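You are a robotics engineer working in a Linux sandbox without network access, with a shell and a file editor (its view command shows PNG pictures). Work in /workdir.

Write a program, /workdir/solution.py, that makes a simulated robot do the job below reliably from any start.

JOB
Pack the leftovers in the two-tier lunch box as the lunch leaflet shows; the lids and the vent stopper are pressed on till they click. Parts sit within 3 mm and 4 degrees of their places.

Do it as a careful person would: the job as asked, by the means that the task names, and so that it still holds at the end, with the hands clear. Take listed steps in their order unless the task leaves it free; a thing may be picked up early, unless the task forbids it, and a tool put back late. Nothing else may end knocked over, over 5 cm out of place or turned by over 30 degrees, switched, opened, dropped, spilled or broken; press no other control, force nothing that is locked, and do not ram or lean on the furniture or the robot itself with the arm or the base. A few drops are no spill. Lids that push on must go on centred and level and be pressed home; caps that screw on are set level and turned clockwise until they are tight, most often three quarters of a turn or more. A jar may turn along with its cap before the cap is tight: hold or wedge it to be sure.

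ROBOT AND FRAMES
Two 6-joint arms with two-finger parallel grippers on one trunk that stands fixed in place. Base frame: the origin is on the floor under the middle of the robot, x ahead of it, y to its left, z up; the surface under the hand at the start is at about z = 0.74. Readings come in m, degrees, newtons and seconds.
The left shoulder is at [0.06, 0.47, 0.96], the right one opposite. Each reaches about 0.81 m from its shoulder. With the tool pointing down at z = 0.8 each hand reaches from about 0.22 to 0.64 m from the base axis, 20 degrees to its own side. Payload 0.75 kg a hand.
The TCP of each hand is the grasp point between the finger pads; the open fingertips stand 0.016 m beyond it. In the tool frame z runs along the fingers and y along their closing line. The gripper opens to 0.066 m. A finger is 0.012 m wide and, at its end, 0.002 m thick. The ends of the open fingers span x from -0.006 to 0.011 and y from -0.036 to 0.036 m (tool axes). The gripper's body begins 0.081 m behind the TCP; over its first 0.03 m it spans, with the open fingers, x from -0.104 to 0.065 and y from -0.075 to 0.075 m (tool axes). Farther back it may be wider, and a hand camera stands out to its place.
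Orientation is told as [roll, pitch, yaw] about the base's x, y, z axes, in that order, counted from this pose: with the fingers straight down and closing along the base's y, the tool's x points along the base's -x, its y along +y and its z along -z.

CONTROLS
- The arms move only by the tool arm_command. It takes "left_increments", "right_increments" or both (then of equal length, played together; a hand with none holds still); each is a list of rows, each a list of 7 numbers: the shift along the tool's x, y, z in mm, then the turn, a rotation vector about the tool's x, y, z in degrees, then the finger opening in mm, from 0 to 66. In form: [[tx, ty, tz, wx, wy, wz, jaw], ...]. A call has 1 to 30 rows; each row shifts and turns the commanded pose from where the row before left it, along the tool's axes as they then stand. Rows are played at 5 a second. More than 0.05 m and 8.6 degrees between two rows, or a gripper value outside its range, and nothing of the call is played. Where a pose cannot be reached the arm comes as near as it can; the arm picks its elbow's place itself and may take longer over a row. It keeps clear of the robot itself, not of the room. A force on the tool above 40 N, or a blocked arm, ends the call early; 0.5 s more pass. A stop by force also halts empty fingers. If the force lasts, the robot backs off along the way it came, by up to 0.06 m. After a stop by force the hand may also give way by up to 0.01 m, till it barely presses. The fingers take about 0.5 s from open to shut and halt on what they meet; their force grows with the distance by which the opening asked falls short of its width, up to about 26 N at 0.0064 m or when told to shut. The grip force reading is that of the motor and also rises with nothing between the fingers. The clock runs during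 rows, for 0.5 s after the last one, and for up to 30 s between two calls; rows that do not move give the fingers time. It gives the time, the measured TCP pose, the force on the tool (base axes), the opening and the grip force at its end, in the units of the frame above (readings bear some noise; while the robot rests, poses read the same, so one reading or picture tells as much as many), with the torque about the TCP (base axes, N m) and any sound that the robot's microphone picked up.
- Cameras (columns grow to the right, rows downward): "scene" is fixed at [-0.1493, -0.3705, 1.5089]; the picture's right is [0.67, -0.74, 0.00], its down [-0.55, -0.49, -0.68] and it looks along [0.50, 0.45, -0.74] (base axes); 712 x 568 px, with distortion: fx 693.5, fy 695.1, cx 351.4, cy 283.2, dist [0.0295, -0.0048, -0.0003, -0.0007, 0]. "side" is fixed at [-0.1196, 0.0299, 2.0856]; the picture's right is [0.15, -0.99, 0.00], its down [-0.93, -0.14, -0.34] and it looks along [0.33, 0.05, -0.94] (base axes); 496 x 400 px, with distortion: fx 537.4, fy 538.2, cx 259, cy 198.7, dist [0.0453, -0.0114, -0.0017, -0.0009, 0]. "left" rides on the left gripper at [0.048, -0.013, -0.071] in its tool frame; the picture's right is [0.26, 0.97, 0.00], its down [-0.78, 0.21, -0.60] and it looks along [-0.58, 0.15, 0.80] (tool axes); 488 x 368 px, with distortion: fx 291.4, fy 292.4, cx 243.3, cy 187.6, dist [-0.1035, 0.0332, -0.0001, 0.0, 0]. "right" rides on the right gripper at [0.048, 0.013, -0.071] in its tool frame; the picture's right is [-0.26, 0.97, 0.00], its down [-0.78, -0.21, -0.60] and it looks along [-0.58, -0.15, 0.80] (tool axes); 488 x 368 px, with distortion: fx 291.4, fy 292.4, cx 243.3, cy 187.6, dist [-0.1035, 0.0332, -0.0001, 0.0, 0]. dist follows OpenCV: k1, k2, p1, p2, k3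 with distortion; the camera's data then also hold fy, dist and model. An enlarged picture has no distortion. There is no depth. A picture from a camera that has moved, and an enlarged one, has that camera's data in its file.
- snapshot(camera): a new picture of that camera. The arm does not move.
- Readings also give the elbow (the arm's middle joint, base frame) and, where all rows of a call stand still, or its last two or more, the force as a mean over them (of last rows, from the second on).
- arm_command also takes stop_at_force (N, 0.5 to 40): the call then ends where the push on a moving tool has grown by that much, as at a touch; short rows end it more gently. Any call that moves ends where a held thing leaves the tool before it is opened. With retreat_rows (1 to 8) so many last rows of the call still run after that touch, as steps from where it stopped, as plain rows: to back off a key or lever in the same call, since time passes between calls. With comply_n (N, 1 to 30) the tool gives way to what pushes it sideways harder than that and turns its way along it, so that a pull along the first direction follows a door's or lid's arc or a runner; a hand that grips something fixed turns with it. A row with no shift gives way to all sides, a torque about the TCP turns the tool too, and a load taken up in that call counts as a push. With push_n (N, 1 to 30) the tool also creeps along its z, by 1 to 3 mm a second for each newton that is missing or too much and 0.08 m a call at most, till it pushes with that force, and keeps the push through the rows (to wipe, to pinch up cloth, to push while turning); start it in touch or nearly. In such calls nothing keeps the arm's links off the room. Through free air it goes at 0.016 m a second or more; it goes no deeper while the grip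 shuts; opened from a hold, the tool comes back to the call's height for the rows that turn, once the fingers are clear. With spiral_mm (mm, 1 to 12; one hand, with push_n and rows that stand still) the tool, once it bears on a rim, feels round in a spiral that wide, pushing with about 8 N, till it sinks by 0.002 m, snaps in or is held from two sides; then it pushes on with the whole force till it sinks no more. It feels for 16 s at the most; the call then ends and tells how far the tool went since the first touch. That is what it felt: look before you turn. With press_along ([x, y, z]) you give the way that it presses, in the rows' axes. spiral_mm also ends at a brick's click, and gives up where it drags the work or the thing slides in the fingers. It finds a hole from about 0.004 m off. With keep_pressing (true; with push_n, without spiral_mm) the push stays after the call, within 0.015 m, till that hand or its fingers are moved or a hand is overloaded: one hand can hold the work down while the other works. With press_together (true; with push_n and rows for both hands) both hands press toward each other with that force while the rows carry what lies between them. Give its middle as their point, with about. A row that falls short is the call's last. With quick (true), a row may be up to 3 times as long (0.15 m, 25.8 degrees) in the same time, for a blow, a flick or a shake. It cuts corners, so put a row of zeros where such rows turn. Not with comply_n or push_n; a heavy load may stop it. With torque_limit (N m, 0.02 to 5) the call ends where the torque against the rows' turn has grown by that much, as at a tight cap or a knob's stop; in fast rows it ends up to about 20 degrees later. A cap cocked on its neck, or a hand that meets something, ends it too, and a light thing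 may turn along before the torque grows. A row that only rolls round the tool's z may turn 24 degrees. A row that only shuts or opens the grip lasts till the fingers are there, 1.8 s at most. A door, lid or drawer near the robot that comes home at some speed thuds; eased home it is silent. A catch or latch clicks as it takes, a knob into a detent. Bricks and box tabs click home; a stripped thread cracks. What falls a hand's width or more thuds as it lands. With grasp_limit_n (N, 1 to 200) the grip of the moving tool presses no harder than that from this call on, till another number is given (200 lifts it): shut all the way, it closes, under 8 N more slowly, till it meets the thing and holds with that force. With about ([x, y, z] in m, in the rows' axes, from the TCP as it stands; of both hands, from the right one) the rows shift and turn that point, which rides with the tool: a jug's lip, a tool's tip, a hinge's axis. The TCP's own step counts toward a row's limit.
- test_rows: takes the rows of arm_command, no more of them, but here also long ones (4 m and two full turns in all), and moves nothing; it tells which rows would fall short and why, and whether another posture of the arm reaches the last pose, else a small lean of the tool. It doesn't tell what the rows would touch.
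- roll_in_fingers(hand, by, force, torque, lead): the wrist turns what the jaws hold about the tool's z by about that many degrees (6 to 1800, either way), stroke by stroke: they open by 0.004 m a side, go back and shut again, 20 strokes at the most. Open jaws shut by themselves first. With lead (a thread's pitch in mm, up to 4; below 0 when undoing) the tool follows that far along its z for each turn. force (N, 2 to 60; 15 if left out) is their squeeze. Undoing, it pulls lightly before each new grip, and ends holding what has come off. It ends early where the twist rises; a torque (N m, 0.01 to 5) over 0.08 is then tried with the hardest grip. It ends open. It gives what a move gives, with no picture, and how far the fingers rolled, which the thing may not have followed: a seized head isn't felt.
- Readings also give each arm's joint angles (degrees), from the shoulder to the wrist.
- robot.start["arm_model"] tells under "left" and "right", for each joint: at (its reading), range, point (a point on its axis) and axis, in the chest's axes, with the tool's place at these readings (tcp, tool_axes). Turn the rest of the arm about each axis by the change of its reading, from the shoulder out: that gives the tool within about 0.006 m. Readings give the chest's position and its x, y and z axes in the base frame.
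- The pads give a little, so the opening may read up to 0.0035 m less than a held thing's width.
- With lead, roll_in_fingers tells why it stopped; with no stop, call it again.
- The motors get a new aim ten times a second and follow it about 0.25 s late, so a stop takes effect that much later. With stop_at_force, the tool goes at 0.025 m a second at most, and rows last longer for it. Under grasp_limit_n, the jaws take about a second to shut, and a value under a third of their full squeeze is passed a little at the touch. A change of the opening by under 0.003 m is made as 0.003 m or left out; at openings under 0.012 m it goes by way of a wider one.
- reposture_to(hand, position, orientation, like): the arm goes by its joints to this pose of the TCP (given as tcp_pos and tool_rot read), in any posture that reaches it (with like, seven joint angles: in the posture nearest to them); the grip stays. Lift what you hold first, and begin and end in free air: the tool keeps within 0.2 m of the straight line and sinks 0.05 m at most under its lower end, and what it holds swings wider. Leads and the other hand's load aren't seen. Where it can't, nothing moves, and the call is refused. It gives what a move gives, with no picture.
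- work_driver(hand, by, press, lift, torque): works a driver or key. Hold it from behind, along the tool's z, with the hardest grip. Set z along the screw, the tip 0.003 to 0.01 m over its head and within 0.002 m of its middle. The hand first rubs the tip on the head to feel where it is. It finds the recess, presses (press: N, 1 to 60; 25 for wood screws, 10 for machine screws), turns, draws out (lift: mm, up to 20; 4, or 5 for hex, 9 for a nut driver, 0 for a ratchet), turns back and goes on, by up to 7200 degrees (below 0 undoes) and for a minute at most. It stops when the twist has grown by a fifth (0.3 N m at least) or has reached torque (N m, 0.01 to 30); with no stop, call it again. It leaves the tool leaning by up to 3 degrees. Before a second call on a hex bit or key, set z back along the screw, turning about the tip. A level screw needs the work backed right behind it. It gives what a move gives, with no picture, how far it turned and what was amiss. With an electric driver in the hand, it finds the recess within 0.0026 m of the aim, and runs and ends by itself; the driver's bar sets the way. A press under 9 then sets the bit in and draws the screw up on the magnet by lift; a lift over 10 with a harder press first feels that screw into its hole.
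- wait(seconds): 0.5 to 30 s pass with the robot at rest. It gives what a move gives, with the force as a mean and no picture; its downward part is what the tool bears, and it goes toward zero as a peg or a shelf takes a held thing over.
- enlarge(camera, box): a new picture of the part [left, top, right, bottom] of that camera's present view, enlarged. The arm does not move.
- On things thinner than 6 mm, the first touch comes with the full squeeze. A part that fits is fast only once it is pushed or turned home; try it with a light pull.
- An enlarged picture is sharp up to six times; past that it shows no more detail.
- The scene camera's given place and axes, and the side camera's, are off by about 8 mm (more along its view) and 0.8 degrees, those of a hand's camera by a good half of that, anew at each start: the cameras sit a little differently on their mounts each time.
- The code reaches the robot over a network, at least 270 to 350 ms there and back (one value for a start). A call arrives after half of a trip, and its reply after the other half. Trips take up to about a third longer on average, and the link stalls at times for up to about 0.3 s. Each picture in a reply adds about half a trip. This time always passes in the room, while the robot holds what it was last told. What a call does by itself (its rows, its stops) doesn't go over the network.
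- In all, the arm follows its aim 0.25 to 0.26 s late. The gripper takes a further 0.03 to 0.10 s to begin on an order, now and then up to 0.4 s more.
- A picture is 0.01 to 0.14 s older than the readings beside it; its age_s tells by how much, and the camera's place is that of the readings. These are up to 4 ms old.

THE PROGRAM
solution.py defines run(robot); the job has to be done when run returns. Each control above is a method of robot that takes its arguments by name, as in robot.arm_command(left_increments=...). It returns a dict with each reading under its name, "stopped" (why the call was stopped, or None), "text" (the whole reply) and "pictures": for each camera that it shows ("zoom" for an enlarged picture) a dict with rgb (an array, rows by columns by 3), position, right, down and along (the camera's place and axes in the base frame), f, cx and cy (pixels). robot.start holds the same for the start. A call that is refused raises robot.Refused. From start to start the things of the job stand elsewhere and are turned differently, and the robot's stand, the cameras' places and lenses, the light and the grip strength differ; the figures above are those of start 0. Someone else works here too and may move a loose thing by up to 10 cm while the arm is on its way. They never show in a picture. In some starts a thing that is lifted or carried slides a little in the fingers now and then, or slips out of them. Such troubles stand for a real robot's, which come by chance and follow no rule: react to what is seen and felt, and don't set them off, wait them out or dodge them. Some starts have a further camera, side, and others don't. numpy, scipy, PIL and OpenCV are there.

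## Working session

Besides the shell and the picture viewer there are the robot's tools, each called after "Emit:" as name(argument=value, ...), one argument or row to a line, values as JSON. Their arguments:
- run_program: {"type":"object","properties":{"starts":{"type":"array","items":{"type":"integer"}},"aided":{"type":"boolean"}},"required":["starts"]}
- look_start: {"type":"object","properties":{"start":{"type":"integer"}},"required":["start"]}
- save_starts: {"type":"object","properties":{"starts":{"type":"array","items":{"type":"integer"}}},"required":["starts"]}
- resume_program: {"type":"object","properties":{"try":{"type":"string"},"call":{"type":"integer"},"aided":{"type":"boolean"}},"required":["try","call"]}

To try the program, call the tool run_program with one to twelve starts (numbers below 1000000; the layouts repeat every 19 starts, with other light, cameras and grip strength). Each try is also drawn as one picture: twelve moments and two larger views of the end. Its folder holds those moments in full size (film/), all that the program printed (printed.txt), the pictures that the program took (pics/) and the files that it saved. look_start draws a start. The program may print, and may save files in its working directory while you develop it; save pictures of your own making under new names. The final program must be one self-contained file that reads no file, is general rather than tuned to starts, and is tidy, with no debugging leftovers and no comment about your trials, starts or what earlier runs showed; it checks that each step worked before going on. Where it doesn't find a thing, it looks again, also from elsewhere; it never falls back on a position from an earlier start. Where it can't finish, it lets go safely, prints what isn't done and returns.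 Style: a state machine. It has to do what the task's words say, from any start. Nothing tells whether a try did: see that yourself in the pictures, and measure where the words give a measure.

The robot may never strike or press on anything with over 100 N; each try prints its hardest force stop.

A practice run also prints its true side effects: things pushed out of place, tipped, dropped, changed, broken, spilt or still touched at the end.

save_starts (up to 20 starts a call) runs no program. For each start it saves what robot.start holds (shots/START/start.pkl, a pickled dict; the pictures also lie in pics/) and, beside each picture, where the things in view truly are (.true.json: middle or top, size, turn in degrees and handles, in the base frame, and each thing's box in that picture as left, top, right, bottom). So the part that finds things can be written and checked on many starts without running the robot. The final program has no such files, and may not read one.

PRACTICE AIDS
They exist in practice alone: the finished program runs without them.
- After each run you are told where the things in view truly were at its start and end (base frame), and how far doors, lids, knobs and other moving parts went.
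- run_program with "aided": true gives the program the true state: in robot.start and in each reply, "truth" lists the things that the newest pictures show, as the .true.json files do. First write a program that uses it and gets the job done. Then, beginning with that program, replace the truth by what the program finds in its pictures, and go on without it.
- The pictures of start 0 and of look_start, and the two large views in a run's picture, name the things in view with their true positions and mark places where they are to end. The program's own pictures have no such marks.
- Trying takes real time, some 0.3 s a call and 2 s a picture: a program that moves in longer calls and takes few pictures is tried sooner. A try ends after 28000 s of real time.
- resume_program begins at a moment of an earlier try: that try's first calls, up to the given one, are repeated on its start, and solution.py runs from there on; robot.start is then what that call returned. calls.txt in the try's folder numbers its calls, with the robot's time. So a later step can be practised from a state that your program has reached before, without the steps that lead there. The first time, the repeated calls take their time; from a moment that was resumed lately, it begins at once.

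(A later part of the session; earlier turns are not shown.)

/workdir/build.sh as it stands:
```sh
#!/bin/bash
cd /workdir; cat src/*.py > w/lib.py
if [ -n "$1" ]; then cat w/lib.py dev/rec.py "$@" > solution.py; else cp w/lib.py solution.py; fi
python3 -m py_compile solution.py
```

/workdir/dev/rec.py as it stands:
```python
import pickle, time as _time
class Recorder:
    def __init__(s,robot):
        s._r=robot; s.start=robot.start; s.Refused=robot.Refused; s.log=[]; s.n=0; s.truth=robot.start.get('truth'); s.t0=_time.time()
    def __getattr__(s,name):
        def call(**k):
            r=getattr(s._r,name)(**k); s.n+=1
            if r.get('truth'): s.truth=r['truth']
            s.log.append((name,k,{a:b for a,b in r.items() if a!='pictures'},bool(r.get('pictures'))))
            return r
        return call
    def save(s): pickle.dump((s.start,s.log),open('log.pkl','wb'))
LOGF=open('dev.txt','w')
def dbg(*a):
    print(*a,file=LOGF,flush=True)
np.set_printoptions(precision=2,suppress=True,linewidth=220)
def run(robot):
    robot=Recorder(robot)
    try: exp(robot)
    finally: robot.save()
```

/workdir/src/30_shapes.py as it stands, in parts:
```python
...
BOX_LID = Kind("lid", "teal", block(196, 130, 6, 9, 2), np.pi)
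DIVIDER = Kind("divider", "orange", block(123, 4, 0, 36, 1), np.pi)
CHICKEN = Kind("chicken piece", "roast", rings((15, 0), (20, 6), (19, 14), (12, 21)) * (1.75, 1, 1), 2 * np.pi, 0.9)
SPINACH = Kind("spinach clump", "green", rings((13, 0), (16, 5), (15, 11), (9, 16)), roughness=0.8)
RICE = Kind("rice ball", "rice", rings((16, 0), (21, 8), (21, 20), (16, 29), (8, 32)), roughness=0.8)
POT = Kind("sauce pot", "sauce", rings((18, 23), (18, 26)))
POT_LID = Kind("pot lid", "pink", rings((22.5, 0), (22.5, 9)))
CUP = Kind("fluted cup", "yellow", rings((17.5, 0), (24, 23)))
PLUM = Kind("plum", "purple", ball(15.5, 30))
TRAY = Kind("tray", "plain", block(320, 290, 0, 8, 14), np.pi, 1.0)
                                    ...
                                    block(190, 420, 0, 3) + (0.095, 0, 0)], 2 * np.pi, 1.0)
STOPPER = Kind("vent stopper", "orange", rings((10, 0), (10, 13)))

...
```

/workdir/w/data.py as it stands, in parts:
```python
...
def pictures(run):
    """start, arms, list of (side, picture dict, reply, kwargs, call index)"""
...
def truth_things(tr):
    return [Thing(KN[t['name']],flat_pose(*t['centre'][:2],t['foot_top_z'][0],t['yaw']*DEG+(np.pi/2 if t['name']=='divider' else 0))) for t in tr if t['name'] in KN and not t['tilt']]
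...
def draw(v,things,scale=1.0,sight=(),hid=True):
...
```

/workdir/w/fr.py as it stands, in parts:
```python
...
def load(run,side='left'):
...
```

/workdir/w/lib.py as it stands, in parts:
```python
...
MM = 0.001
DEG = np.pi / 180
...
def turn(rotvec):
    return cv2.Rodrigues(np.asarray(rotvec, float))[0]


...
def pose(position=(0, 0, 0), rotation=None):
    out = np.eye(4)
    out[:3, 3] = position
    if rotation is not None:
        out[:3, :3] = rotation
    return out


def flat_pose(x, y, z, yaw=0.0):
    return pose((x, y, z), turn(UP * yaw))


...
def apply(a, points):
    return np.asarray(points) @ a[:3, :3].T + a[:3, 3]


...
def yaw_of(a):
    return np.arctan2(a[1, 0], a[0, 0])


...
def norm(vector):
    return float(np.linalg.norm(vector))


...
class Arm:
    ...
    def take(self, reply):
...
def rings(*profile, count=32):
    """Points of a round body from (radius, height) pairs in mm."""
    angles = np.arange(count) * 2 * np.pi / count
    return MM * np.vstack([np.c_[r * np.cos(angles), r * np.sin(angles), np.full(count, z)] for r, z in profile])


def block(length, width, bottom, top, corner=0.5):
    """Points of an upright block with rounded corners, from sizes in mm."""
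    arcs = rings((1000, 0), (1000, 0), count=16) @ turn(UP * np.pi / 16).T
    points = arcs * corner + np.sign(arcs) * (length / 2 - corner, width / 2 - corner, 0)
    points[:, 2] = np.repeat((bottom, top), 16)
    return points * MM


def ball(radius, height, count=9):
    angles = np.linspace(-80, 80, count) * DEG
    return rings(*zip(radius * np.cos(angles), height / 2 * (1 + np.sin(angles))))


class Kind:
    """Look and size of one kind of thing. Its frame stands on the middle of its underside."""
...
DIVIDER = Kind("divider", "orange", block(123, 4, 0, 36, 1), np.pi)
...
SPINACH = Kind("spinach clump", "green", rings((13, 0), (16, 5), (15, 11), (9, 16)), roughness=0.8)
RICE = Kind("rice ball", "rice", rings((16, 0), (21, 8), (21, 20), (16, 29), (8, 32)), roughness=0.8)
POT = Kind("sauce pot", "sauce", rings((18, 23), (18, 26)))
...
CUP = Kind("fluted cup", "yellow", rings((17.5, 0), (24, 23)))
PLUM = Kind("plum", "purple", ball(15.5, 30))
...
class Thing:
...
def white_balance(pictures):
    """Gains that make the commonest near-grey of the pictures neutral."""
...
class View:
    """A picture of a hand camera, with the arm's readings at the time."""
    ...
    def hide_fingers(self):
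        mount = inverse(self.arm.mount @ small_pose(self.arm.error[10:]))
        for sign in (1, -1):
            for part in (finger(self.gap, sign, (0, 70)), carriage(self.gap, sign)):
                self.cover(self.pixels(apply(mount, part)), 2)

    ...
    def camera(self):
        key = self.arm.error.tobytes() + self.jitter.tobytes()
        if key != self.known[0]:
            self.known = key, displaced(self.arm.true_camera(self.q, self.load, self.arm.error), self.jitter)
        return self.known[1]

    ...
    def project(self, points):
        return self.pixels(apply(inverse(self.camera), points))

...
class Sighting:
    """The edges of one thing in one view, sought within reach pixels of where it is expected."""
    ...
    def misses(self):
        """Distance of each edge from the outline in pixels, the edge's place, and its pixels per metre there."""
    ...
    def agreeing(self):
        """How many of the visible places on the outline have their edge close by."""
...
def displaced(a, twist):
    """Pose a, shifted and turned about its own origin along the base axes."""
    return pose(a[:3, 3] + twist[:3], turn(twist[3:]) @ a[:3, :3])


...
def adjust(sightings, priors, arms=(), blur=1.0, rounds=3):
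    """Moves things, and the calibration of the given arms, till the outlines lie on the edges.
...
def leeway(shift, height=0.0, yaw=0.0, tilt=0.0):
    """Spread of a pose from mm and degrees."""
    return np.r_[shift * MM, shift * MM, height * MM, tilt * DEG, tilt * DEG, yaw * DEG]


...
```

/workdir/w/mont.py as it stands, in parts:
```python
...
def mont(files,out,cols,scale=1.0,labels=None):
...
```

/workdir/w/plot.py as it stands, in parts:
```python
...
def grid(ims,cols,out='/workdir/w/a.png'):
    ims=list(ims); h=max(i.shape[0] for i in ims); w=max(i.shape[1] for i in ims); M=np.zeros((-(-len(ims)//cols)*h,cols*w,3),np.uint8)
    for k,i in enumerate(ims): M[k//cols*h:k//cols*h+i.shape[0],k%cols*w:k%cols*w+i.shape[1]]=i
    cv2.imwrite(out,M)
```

Emit:
run_program(
  starts=[0,2,3],
  aided=true,
)

```text
start 0: the program ran to its end; ended at 356 s after 130 calls; force stops 0; side effects: none; picture: runs/014_start0/film.png
truly, at the start (base frame, m): lower lunch box tier middle [0.365, 0.129, 0.767], turned -92.0 degrees; upper lunch box tier middle [0.426, 0.37, 0.771], turned -90.0 degrees; divider middle [0.27, 0.513, 0.762], turned -90.0 degrees; leftover chicken piece middle [0.233, -0.055, 0.755], turned -95.0 degrees; leftover spinach clump middle [0.306, -0.038, 0.752], turned -90.0 degrees; rice ball middle [0.306, -0.172, 0.76], turned -90.0 degrees; sauce pot middle [0.384, -0.038, 0.757], turned -90.0 degrees; fluted cup middle [0.463, -0.04, 0.755], turned -90.0 degrees; small plum middle [0.446, -0.179, 0.759], turned 1.0 degrees; divider middle [0.426, 0.513, 0.762], turned -90.0 degrees; leftover chicken piece middle [0.233, -0.16, 0.755], turned -85.0 degrees; leftover spinach clump middle [0.306, -0.106, 0.752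], turned -10.0 degrees; rice ball middle [0.294, -0.26, 0.76], turned 44.0 degrees; sauce pot middle [0.384, -0.106, 0.757], turned -90.0 degrees; fluted cup middle [0.565, -0.13, 0.751], turned -6.0 degrees; small plum middle [0.463, -0.246, 0.759], turned -90.0 degrees
truly, at the end (base frame, m): lower lunch box tier middle [0.365, 0.129, 0.767], turned -92.0 degrees; upper lunch box tier middle [0.426, 0.37, 0.771], turned -90.0 degrees; divider middle [0.27, 0.513, 0.762], turned -90.0 degrees; leftover chicken piece middle [0.233, -0.055, 0.755], turned -95.0 degrees; leftover spinach clump middle [0.306, -0.038, 0.752], turned -90.0 degrees; rice ball middle [0.306, -0.172, 0.76], turned -90.0 degrees; sauce pot middle [0.384, -0.038, 0.757], turned -90.0 degrees; fluted cup middle [0.463, -0.04, 0.755], turned -90.0 degrees; small plum middle [0.446, -0.179, 0.759], turned 1.0 degrees; divider middle [0.426, 0.513, 0.762], turned -90.0 degrees; leftover chicken piece middle [0.233, -0.16, 0.755], turned -85.0 degrees; leftover spinach clump middle [0.306, -0.106, 0.752], turned -10.0 degrees; rice ball middle [0.294, -0.26, 0.76], turned 44.0 degrees; sauce pot middle [0.384, -0.106, 0.757], turned -90.0 degrees; fluted cup middle [0.565, -0.13, 0.751], turned -6.0 degrees; small plum middle [0.463, -0.246, 0.759], turned -90.0 degrees

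start 2: the program ran to its end; ended at 188 s after 66 calls; force stops 0; side effects: none; picture: runs/014_start2/film.png
truly, at the start (base frame, m): lower lunch box tier middle [0.365, 0.08, 0.767], turned -83.0 degrees; upper lunch box tier middle [0.426, 0.32, 0.771], turned -90.0 degrees; divider middle [0.27, 0.463, 0.762], turned -90.0 degrees; leftover chicken piece middle [0.233, -0.105, 0.755], turned -95.0 degrees; leftover spinach clump middle [0.306, -0.088, 0.752], turned -90.0 degrees; rice ball middle [0.306, -0.222, 0.76], turned -90.0 degrees; sauce pot middle [0.384, -0.088, 0.757], turned -90.0 degrees; fluted cup middle [0.463, -0.09, 0.755], turned -90.0 degrees; small plum middle [0.463, -0.234, 0.759], turned -90.0 degrees; divider middle [0.537, 0.509, 0.75], turned -169.0 degrees; leftover chicken piece middle [0.233, -0.21, 0.755], turned -85.0 degrees; leftover spinach clump middle [0.306, -0.156, 0.752], turned -10.0 degrees; rice ball middle [0.306, -0.292, 0.76], turned -10.0 degrees; sauce pot middle [0.384, -0.156, 0.757], turned -90.0 degrees; fluted cup middle [0.555, -0.253, 0.751], turned 74.0 degrees; small plum middle [0.463, -0.296, 0.759], turned -90.0 degrees
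truly, at the end (base frame, m): lower lunch box tier middle [0.365, 0.08, 0.767], turned -83.0 degrees; upper lunch box tier middle [0.426, 0.32, 0.771], turned -90.0 degrees; divider middle [0.27, 0.463, 0.762], turned -90.0 degrees; leftover chicken piece middle [0.233, -0.105, 0.755], turned -95.0 degrees; leftover spinach clump middle [0.306, -0.088, 0.752], turned -90.0 degrees; rice ball middle [0.306, -0.222, 0.76], turned -90.0 degrees; sauce pot middle [0.384, -0.088, 0.757], turned -90.0 degrees; fluted cup middle [0.463, -0.09, 0.755], turned -90.0 degrees; small plum middle [0.463, -0.234, 0.759], turned -90.0 degrees; divider middle [0.537, 0.509, 0.75], turned -169.0 degrees; leftover chicken piece middle [0.233, -0.21, 0.755], turned -85.0 degrees; leftover spinach clump middle [0.306, -0.156, 0.752], turned -10.0 degrees; rice ball middle [0.306, -0.292, 0.76], turned -10.0 degrees; sauce pot middle [0.384, -0.156, 0.757], turned -90.0 degrees; fluted cup middle [0.555, -0.253, 0.751], turned 74.0 degrees; small plum middle [0.463, -0.296, 0.759], turned -90.0 degrees

start 3: the program ran to its end; ended at 169 s after 59 calls; force stops 0; side effects: none; picture: runs/014_start3/film.png
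truly, at the start (base frame, m): lower lunch box tier middle [0.403, 0.14, 0.767], turned -91.0 degrees; upper lunch box tier middle [0.476, 0.37, 0.771], turned -90.0 degrees; divider middle [0.32, 0.513, 0.762], turned -90.0 degrees; leftover chicken piece middle [0.283, -0.055, 0.755], turned -95.0 degrees; leftover spinach clump middle [0.356, -0.038, 0.752], turned -90.0 degrees; rice ball middle [0.356, -0.172, 0.76], turned -90.0 degrees; sauce pot middle [0.425, -0.022, 0.757], turned 29.0 degrees; fluted cup middle [0.6, -0.112, 0.751], turned 106.0 degrees; small plum middle [0.513, -0.184, 0.759], turned -90.0 degrees; divider middle [0.462, 0.529, 0.762], turned -100.0 degrees; leftover chicken piece middle [0.283, -0.16, 0.755], turned -85.0 degrees; leftover spinach clump middle [0.376, -0.089, 0.752], turned -164.0 degrees; rice ball middle [0.356, -0.242, 0.76], turned -10.0 degrees; sauce pot middle [0.434, -0.106, 0.757], turned -90.0 degrees; fluted cup middle [0.689, -0.168, 0.751], turned 35.0 degrees; small plum middle [0.522, -0.268, 0.759], turned 86.0 degrees
truly, at the end (base frame, m): lower lunch box tier middle [0.403, 0.14, 0.767], turned -91.0 degrees; upper lunch box tier middle [0.476, 0.37, 0.771], turned -90.0 degrees; divider middle [0.32, 0.513, 0.762], turned -90.0 degrees; leftover chicken piece middle [0.283, -0.055, 0.755], turned -95.0 degrees; leftover spinach clump middle [0.356, -0.038, 0.752], turned -90.0 degrees; rice ball middle [0.356, -0.172, 0.76], turned -90.0 degrees; sauce pot middle [0.425, -0.022, 0.757], turned 29.0 degrees; fluted cup middle [0.6, -0.112, 0.751], turned 106.0 degrees; small plum middle [0.513, -0.184, 0.759], turned -90.0 degrees; divider middle [0.462, 0.529, 0.762], turned -100.0 degrees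; leftover chicken piece middle [0.283, -0.16, 0.755], turned -85.0 degrees; leftover spinach clump middle [0.376, -0.089, 0.752], turned -164.0 degrees; rice ball middle [0.356, -0.242, 0.76], turned -10.0 degrees; sauce pot middle [0.434, -0.106, 0.757], turned -90.0 degrees; fluted cup middle [0.689, -0.168, 0.751], turned 35.0 degrees; small plum middle [0.522, -0.268, 0.759], turned 86.0 degrees
```

```bash
cd /workdir && cat > w/cu.py <<'E'
from data import *
import re
def closeups(run):
    st,arms,P=pictures(run); cal=pickle.load(open(run+'/cal.pkl','rb')); names={}
    for l in open(run+'/dev.txt'):
        m=re.match(r'shot (\d+) (.*) \[.*\] (\S+) (\S+)',l)
        if m: names[int(m[1])-1]=m[2]
    out=[]; V=[]
    for s,a in arms.items(): a.error=cal[s]; a.balance=white_balance([p[1] for p in P if p[0]==s][:7])
    for s,j,rep,k,i in P:
        if s not in arms: continue
        a=arms[s]; a.take(rep); v=View(a,j); v.file=j['file']; v.name=names.get(i,'survey'); v.hide_fingers(); out.append(v)
    return st,arms,out
if __name__=='__main__':
    from mont import mont
    vs=[v for r in sys.argv[2:] for v in closeups(r)[2] if re.fullmatch(sys.argv[1],v.name)]
    mont([v.file for v in vs],'w/a.png',5,.66,[f'{i} {v.name}' for i,v in enumerate(vs)])
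E
grep -v shot runs/014_start0/dev.txt | head -30; python3 w/cu.py 'stopper|pink|sauce pot|fluted cup|plum' runs/014_start0 runs/014_start3
```

```text
True
True
left [-0.04 -0.82  0.84  0.97 -0.84  0.63] [ 0.04 -0.    0.51 -0.47] [-4.71 -0.42  0.52] [-0.26  0.29 -0.16]
right [-1.09 -0.22  0.06  2.29  0.67 -0.71] [ 0.01 -0.01  0.68 -0.08] [-2.06  4.22  5.32] [-0.65 -0.28  0.56]
vent stopper [ 0.23 -0.25  0.74] (np.float64(1.0), np.float64(4.541666666666666))
vent stopper [0.32 0.52 0.74] (np.float64(0.524390243902439), np.float64(3.4166666666666665))
vent stopper [0.64 0.17 0.74] (np.float64(0.375), np.float64(3.0))
vent stopper [0.21 0.51 0.74] (np.float64(0.3333333333333333), np.float64(3.375))
vent stopper [ 0.24 -0.18  0.74] (np.float64(0.5806451612903226), np.float64(5.166666666666667))
vent stopper [0.38 0.52 0.74] (np.float64(0.47368421052631576), np.float64(3.9583333333333335))
pot lid [ 0.39 -0.17  0.74] (np.float64(0.9852216748768473), np.float64(7.578947368421053))
pot lid [ 0.39 -0.25  0.74] (np.float64(0.9658119658119658), np.float64(8.213636363636363))
pot lid [0.8  0.03 0.74] (np.float64(0.1320754716981132), np.float64(2.208333333333333))
pot lid [0.8  0.03 0.74] (np.float64(0.1111111111111111), np.float64(2.25))
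pot lid [0.8  0.03 0.74] (np.float64(0.09433962264150944), np.float64(2.208333333333333))
pot lid [0.8  0.03 0.74] (np.float64(0.10909090909090909), np.float64(2.291666666666667))
oor fluted cup 0 5
lid [0.27 0.37 0.74] (np.float64(0.9576470588235294), np.float64(3.713704669327128))
lid [0.37 0.13 0.74] (np.float64(0.5251396648044693), np.float64(5.833977133478102))
lid [0.59 0.09 0.74] (np.float64(0.045936395759717315), np.float64(5.033173136654728))
oor lid 170 45
oor divend -170 62
oor lorib 0 5
```

View /workdir/w/a.png

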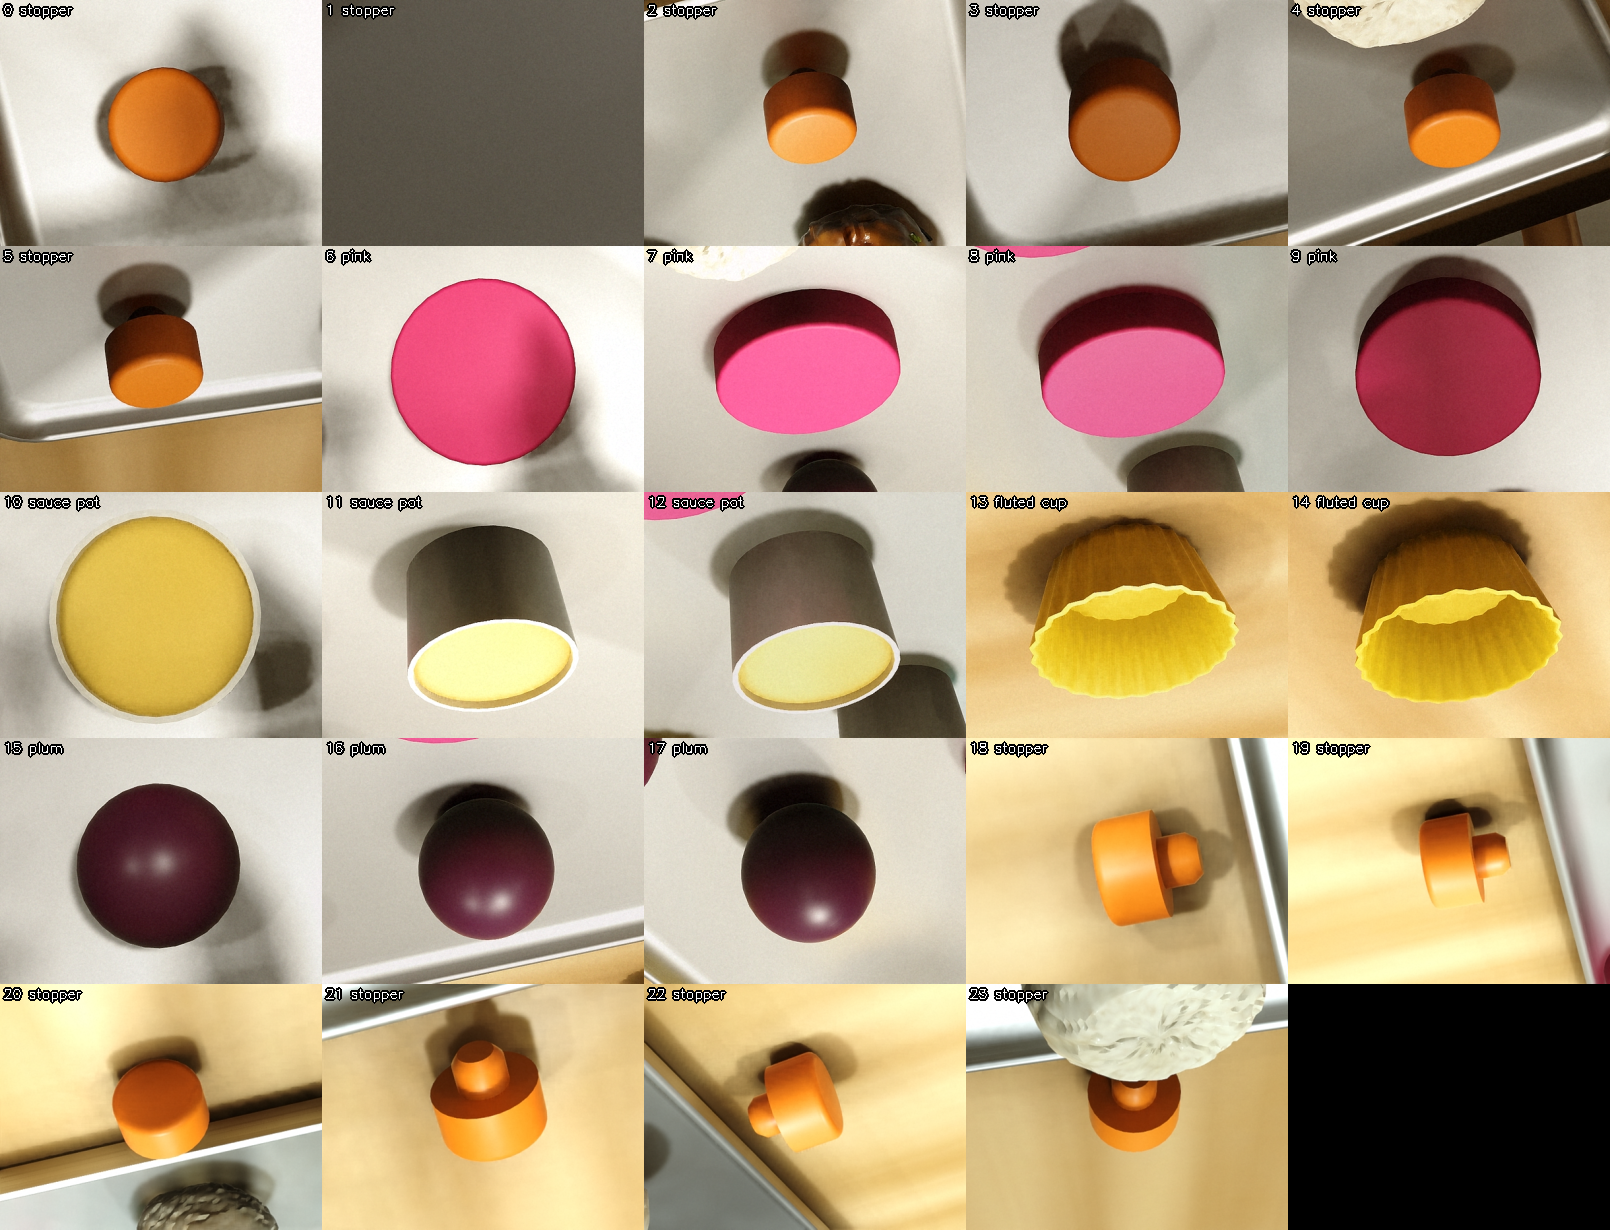

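```bash
cd /workdir && python3 w/cu.py 'rice.*|spin.*|chick.*|lid.*|div.*|up.*|lo.*|lying' runs/014_start0 runs/014_start2
```

```text
(no output)
```

View /workdir/w/a.png

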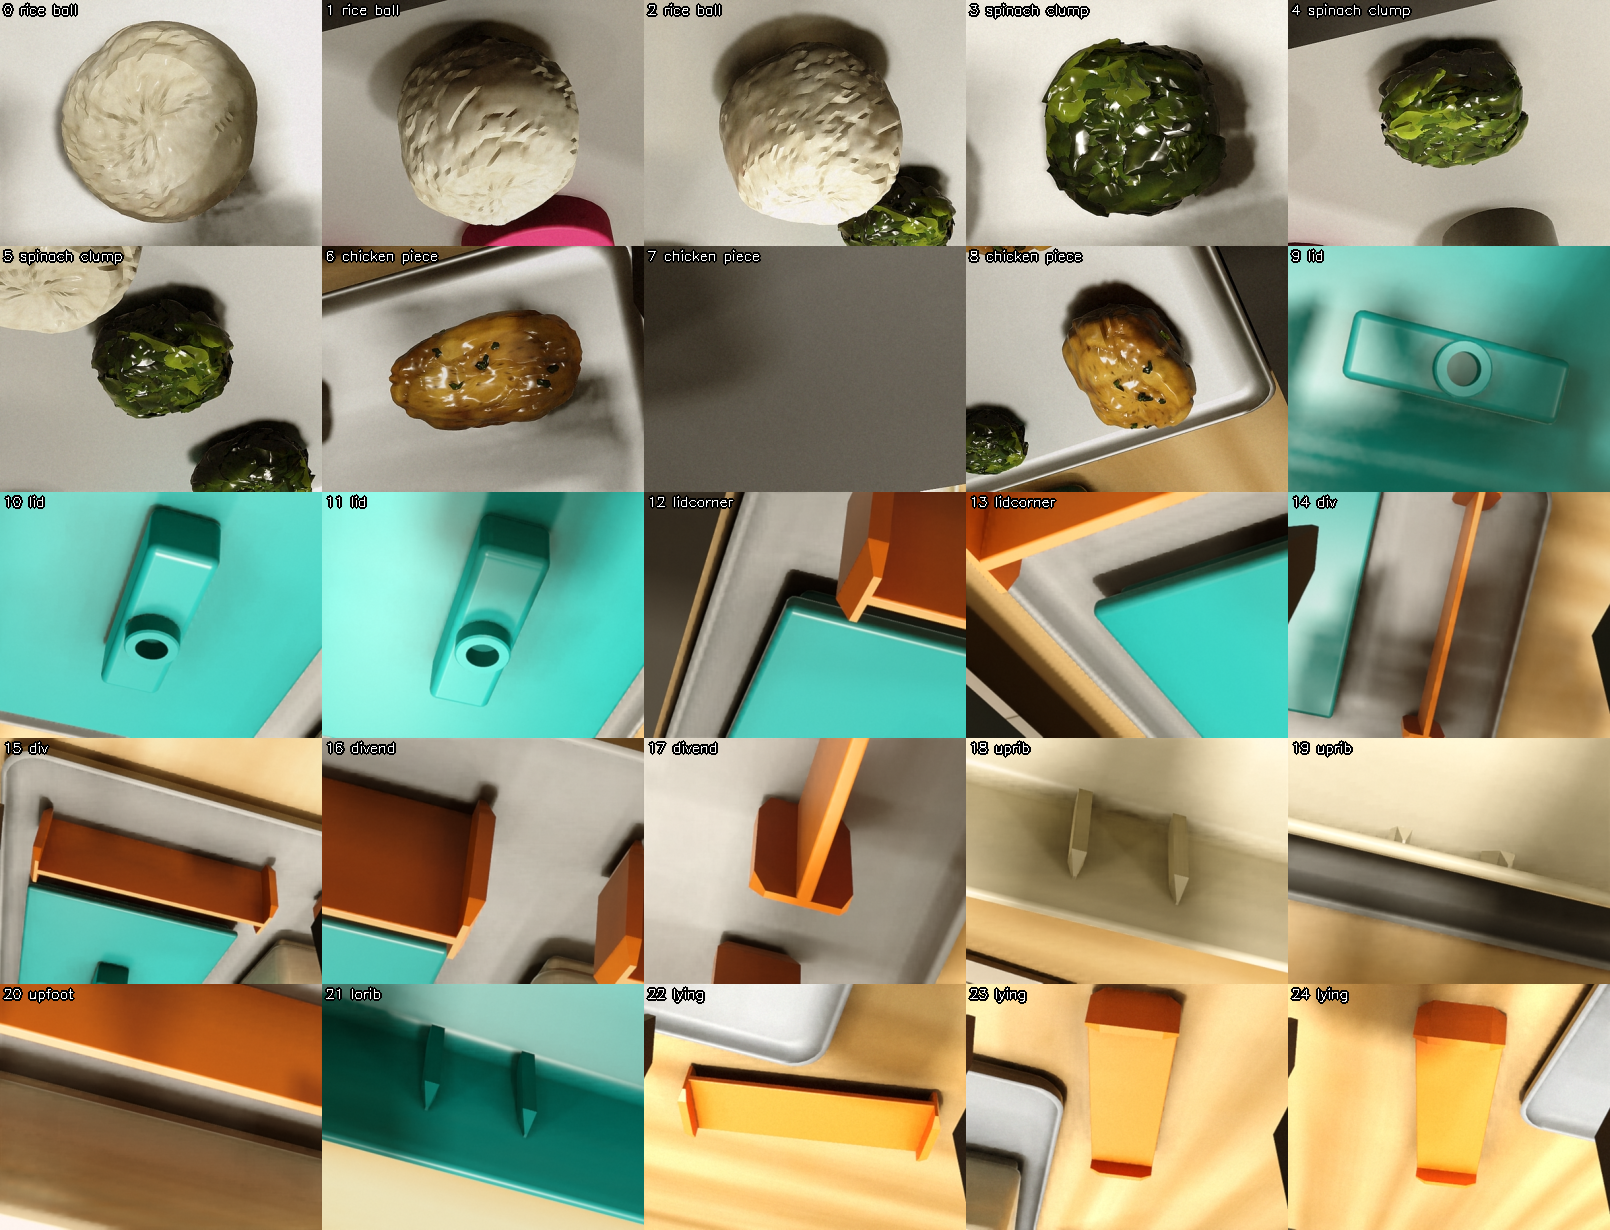

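```bash
cd /workdir && cat > w/shp.py <<'E'
from cu import *
from scipy.optimize import least_squares
def sdist(view,parts,where,px):
    d=[]
    for p in parts:
        P=view.project(apply(where,p)); h=P[cv2.convexHull(P.astype(np.float32),returnPoints=False).ravel()]; s=np.roll(h,-1,0)-h; n=s[:,::-1]*(1,-1)/(np.linalg.norm(s,axis=1)[:,None]+1e-12)
        d.append((px@n.T-(n*h).sum(1)).max(1))
    return np.min(d,0)
def fitshape(views,colour,make,th0,where,spread,sig=None,reaches=(30,16,8,5,5),rough=.1,jit=.3):
    th=np.array(th0,float); n=len(th); sig=np.full(n,5.) if sig is None else np.array(sig,float); x=np.zeros(n+6+2*len(views))
    def unpack(x):
        for k,v in enumerate(views): v.jitter=np.zeros(6); c=v.camera; v.jitter=np.r_[c[:3,:2]@x[n+6+2*k:n+8+2*k]*jit*MM,0,0,0]
        return Kind('x',colour,make(*(th+x[:n]*sig)),None,rough),displaced(where,x[n:n+6]*spread)
    for reach in reaches:
        k,w=unpack(x); t=Thing(k,w); S=[Sighting(v,t,reach) for v in views]; E=[]
        for s in S:
            px=s.view.project(apply(w,s.points)); E.append(px+s.normals*(s.offsets-(px*s.normals).sum(1))[:,None])
        def f(x):
            k,w=unpack(x); r=[sdist(v,k.parts,w,e)*norm(v.camera[:3,3]-w[:3,3])/v.focus/MM/max(rough,reach*.03)*.3 for v,e in zip(views,E) if len(e)]
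            r=np.concatenate(r); return np.r_[np.sign(r)*np.sqrt(np.log1p((r/.4)**2))*.4,x]
        x=least_squares(f,x,diff_step=None,max_nfev=12,x_scale=1.).x
    k,w=unpack(x); t=Thing(k,w); S=[Sighting(v,t,4) for v in views]
    print(colour,'theta',th+x[:n]*sig,'pose',w[:3,3]*1e3,round(yaw_of(w)/DEG,1),'agree',[f'{s.agreeing()}/{s.visible}' for s in S],'jit',np.abs(x[n+6:]).max().round(1)*jit)
    return t,[cv2.resize(draw(v,[t],1,S,hid=False),None,fx=.6,fy=.6,interpolation=cv2.INTER_AREA) for v in views]
def divider(L,W,H,t,f,c,ch):
    fl=np.array([(x,y,z) for x in (L/2-f,L/2) for y,z in [(s*(W/2-c),z) for s in(1,-1) for z in(0,H)]+[(s*W/2,z) for s in(1,-1) for z in(ch,H-ch)]])*MM
    return [block(L-1,t,0,H,.1),fl,fl*(-1,1,1)]
if __name__=='__main__':
    st,arms,V=closeups('runs/014_start0'); N=lambda n:[v for v in V if v.name==n and v.rgb.std()>.08]; T=truth_things(st['truth']); W=lambda k,i=0:[t for t in T if t.kind is k][i].pose; ims=[]
    stop=lambda R,H,r,h,c,ch,e:[rings((R,h),(R,H-e),(R-e,H)),rings((r-c,0),(r,ch),(r,h+1))]
    t,i=fitshape(N('stopper'),'orange',stop,(10,20,4.5,8,1.5,2.5,.7),flat_pose(.232,-.248,.744),leeway(3,.1),[2,3,.3,1,.3,.3,.3]); ims+=i[1:3]
    t,i=fitshape(N('pink'),'pink',lambda R,H:rings((R,0),(R,H)),(21.5,10),flat_pose(.386,-.175,.744),leeway(4,.1)); ims+=i[1:3]
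    t,i=fitshape(N('sauce pot'),'sauce',lambda R,H:rings((R,H-.01),(R,H)),(18,26),W(POT,1),leeway(.5,.1)); ims+=i[:2]
    t,i=fitshape(N('fluted cup'),'yellow',lambda r,R,H:rings((r,0),(R,H)),(17.5,24,23),W(CUP,1),leeway(.5,.1),rough=.3); ims+=i[:2]
    t,i=fitshape(N('plum'),'purple',lambda R,H:ball(R,H,15),(15.5,30),W(PLUM),leeway(.5,.1)); ims+=i[:2]
    t,i=fitshape(N('rice ball'),'rice',lambda a,b,c,d,e,H:rings((a,0),(b,6),(c,14),(d,22),(e,29),(8,H)),(16,20,21,20,15,32),W(RICE),leeway(.3,.1),rough=.5); ims+=i
    t,i=fitshape(N('spinach clump'),'green',lambda a,b,c,d,H:rings((a,0),(b,4),(c,10),(d,H)),(13,16,15,9,16),W(SPINACH,1),leeway(.3,.1),rough=.5); ims+=i
    t,i=fitshape(N('div')+N('divend'),'orange',divider,(123,20,36,3,2.5,2.5,5),W(DIVIDER),leeway(.5,.1,.5),[1,1,1,1,1,1,2]); ims+=i
    st,arms,V=closeups('runs/014_start3')
    t,i=fitshape(N('stopper'),'orange',stop,(10,20,4.5,8,1.5,2.5,.7),pose(np.array([float(x) for x in re.search(r'stopper \[(.*?)\] 0 5',open('runs/014_start3/dev.txt').read())[1].split()])+(0,.01,0),turn((np.pi/2,0,0))),np.r_[.005,.005,.001,.05,0,.3],reaches=(60,40,30,16,8,5,5)); ims+=i[:4]
    grid(ims,6)
E
python3 w/shp.py
```

```text
orange theta [10.49 17.75  4.39  6.45  1.61  2.5   0.84] pose [ 231.82 -245.04  744.  ] 0.0 agree ['122/137', '77/110', '117/144', '111/111', '102/116'] jit 0.44999999999999996
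pink theta [22.53 10.11] pose [ 383.34 -172.23  743.92] 0.0 agree ['221/221', '158/202', '106/201', '127/219'] jit 0.69
sauce theta [17.83 25.11] pose [ 383.87 -106.13  744.  ] -90.0 agree ['237/237', '148/148', '146/146'] jit 0.6
yellow theta [ 0.   24.8  21.36] pose [ 564.73 -130.49  740.01] -6.0 agree ['167/195', '165/195'] jit 0.24
purple theta [15.25 29.03] pose [ 445.87 -179.31  744.01] 1.0 agree ['159/192', '88/156', '67/155'] jit 0.39
rice theta [14.91 18.26 20.35 20.51 14.13 32.  ] pose [ 305.71 -171.87  744.01] -90.0 agree ['148/239', '75/214', '59/209'] jit 0.21
green theta [ 9.69 14.78 16.53 14.61 12.85] pose [ 305.65 -105.96  744.01] -10.0 agree ['119/207', '96/148', '103/142'] jit 0.3
orange theta [120.93  19.63  34.51   2.97   2.4    2.17   4.66] pose [269.5  511.52 744.06] 0.0 agree ['151/201', '124/240', '42/149', '127/156'] jit 1.26
orange theta [10.47 18.85  4.99  7.38  1.38  1.94  1.2 ] pose [ 354.95 -294.2   751.62] -1.9 agree ['146/146', '78/122', '82/118', '101/140', '75/119', '70/118'] jit 0.39
```

View /workdir/w/a.png

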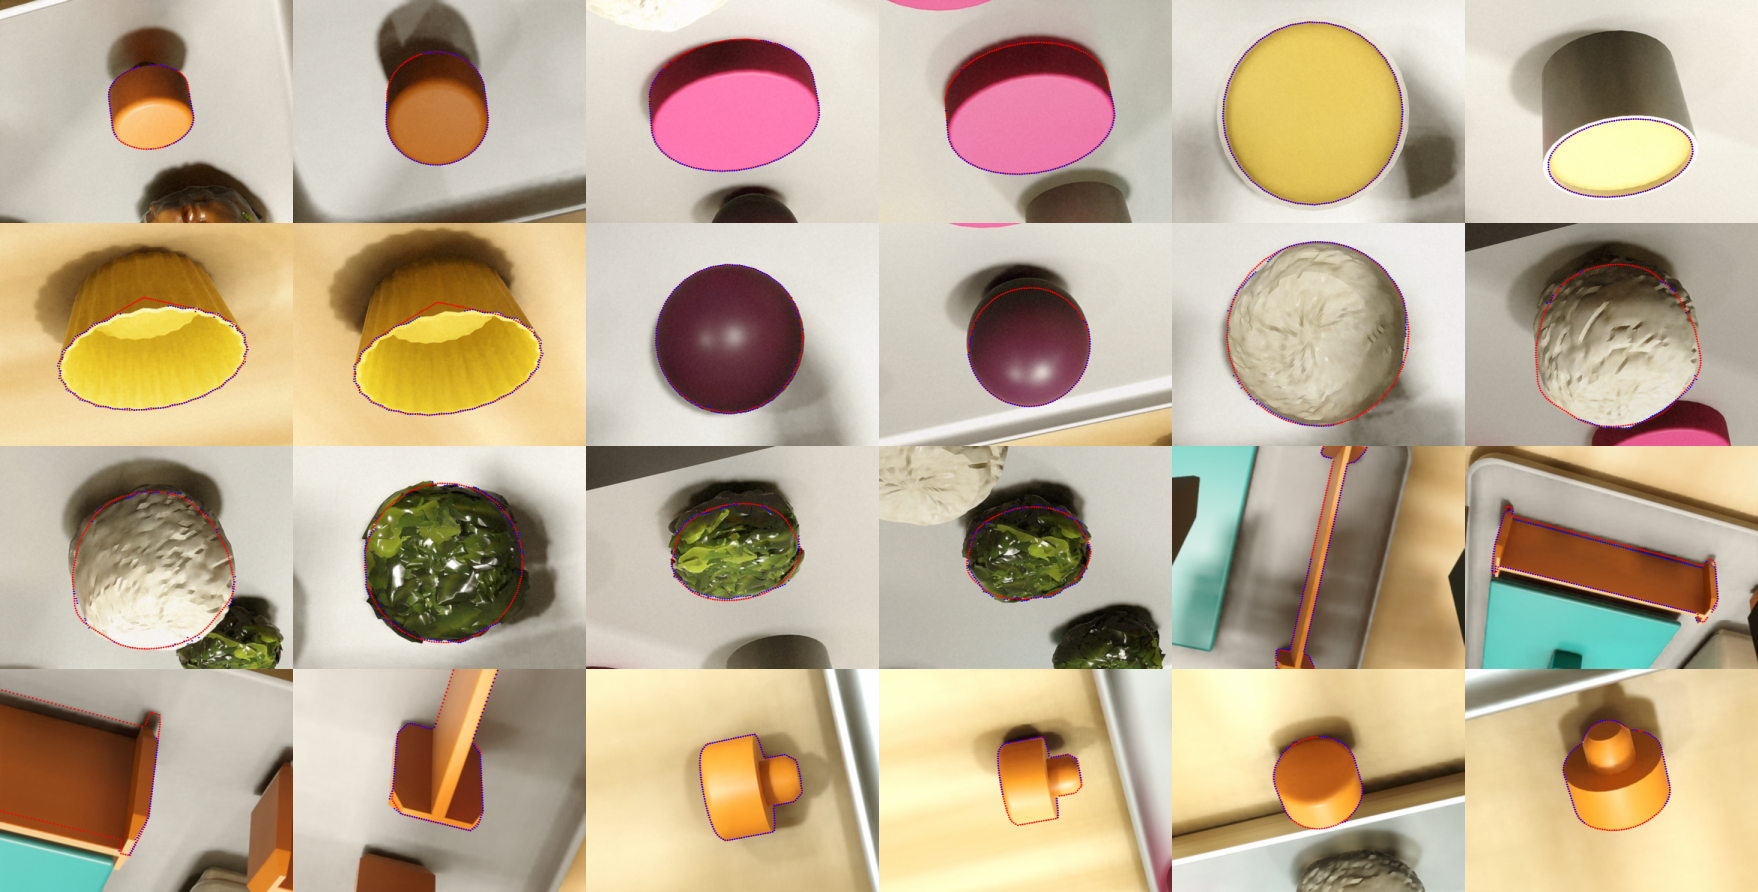

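```bash
cd /workdir && python3 - <<'E'
s=open('src/30_shapes.py').read()
s=s.replace('''DIVIDER = Kind("divider", "orange", block(123, 4, 0, 36, 1), np.pi)''','''FLANGE = MM * np.array([(x, side * y, z) for x in (59, 61.5) for side in (1, -1)
                        for y, z in ((7.8, 0), (10, 4.5), (10, 31.5), (7.8, 36))])
DIVIDER = Kind("divider", "orange", [block(122, 3, 0, 36, 0.1), FLANGE, FLANGE * (-1, 1, 1)], np.pi)''')
s=s.replace('rings((18, 23), (18, 26))','rings((17.8, 25.9), (17.8, 26))').replace('rings((22.5, 0), (22.5, 9))','rings((22.5, 0), (22.5, 11))')
s=s.replace('rings((17.5, 0), (24, 23))','rings((17.5, 0), (24.5, 23)), roughness=0.3').replace('ball(15.5, 30)','ball(15.3, 30, 13)')
s=s.replace('rings((10, 0), (10, 13)))','[rings((10.5, 7.5), (10.5, 18), (9.5, 19)), rings((3.6, 0), (5, 2), (5, 8))])')
s=s.replace('rings((16, 0), (21, 8), (21, 20), (16, 29), (8, 32))','rings((15, 0), (19, 6), (20.8, 14), (20.5, 22), (15, 29.5), (8, 32))')
s=s.replace('rings((13, 0), (16, 5), (15, 11), (9, 16))','rings((11, 0), (15, 4), (16.5, 10), (14.5, 14), (8, 16))')
open('src/30_shapes.py','w').write(s)
E
./build.sh; cat > w/t4.py <<'E'
from cu import *
run=sys.argv[1]; st,arms,V=closeups(run); V=[v for v in V if v.rgb.std()>.08]; T=truth_things(st['truth'])
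pri={t:(t.pose.copy(),np.r_[.3*MM,.3*MM,0,0,0,.3*DEG]) for t in T}
for k,p in ((STOPPER,(.232,-.245,0)),(POT_LID,(.384,-.172,0)),(POT_LID,(.384,-.246,0)),(BOX_LID,(.27,.37,np.pi/2))):
    t=Thing(k,flat_pose(p[0],p[1],.744,p[2])); T.append(t); pri[t]=(t.pose.copy(),leeway(3,1,1))
for a in arms.values(): a.expected[10:]=a.error[10:]; a.spread[10:]=leeway(.2,.3,.15,.1)
for reach in (12,8,5,3,3):
    S=[Sighting(v,t,int(reach*max(1,(v.focus/270)**.7))) for v in V for t in T if t.kind not in (RICE,CHICKEN,SPINACH) and (t.kind is not CUP or v.name=='survey')]; S=[s for s in S if len(s.points)>15 and len(s.points)>.4*s.visible]
    adjust(S,pri,list(arms.values()),blur=reach/3)
for a in arms.values(): print(a.side,a.error[:6]/DEG,a.error[6:10]/DEG,a.error[10:13]*1e3,a.error[13:]/DEG)
print({t.kind.name:((t.pose[:3,3]*1e3).round(1).tolist()) for t in T[-4:]})
print({k.name:(np.median(np.concatenate([abs(s.misses()[0]) for s in S if s.thing.kind is k and s.view.name=='survey']+[[0]])).round(2).item(),np.mean([s.swell for s in S if s.thing.kind is k and s.view.name=='survey']).round(2).item()) for k in {s.thing.kind for s in S}})
for s in arms:
  print(s,[(v.name[:5],round(norm(v.jitter[:3])*1e3,1),round(norm(v.jitter[3:])/DEG,2)) for v in V if v.arm.side==s and v.jitter.any()])
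pickle.dump({s:a.error for s,a in arms.items()},open(run+'/cal2.pkl','wb'))
pickle.dump({v.file:v.jitter for v in V},open(run+'/jit.pkl','wb'))
grid([draw(v,T,1,S) for v in V if v.arm.side=='left'][3:][:16],4)
E
python3 w/t4.py runs/014_start0
```

```text
left [-0.11 -0.64  0.63  0.98 -0.74  0.65] [ 0.12 -0.16  0.72  0.27] [-4.79 -0.46  0.3 ] [-0.28  0.32 -0.06]
right [-1.13 -0.14 -0.2   2.35  0.9  -0.65] [ 0.   -0.13  0.02  0.27] [-1.99  4.41  5.4 ] [-0.59 -0.29  0.52]
{'vent stopper': [232.4, -244.5, 743.7], 'pot lid': [383.9, -244.2, 744.1], 'lid': [270.1, 369.2, 747.1]}
{'divider': (0.23, -0.71), 'sauce pot': (0.18, 0.4), 'fluted cup': (0.28, -0.16), 'lid': (0.23, -0.41), 'vent stopper': (0.16, -0.23), 'pot lid': (0.15, -0.26), 'lower tier': (0.22, -0.79), 'plum': (0.1, -0.12), 'upper tier': (0.39, -0.37)}
left [('surve', 0.4, 0.12), ('surve', 0.7, 0.13), ('surve', 0.4, 0.06), ('surve', 0.4, 0.09), ('surve', 0.3, 0.08), ('surve', 0.2, 0.05), ('surve', 0.4, 0.09), ('surve', 0.8, 0.15), ('lid', 0.5, 0.13), ('lid', 0.7, 0.13), ('lidco', 0.7, 0.11), ('lidco', 0.8, 0.14), ('div', 0.3, 0.03), ('div', 0.6, 0.17), ('diven', 1.2, 0.25), ('diven', 0.8, 0.08), ('uprib', 0.3, 0.05), ('uprib', 0.3, 0.1), ('upfoo', 0.1, 0.04), ('lorib', 0.1, 0.01), ('surve', 0.3, 0.04), ('surve', 0.6, 0.15), ('surve', 0.3, 0.07)]
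right [('surve', 0.2, 0.04), ('surve', 0.2, 0.03), ('surve', 0.2, 0.07), ('surve', 0.1, 0.06), ('surve', 0.2, 0.03), ('surve', 0.2, 0.06), ('surve', 0.3, 0.05), ('stopp', 0.3, 0.03), ('stopp', 0.1, 0.02), ('stopp', 0.2, 0.03), ('stopp', 0.0, 0.01), ('stopp', 0.2, 0.03), ('pink', 0.2, 0.02), ('pink', 0.3, 0.04), ('pink', 0.5, 0.03), ('pink', 0.2, 0.03), ('sauce', 0.3, 0.03), ('sauce', 0.1, 0.01), ('sauce', 0.1, 0.03), ('plum', 0.2, 0.02), ('plum', 0.3, 0.07), ('plum', 0.1, 0.05), ('rice ', 0.1, 0.03)]
```

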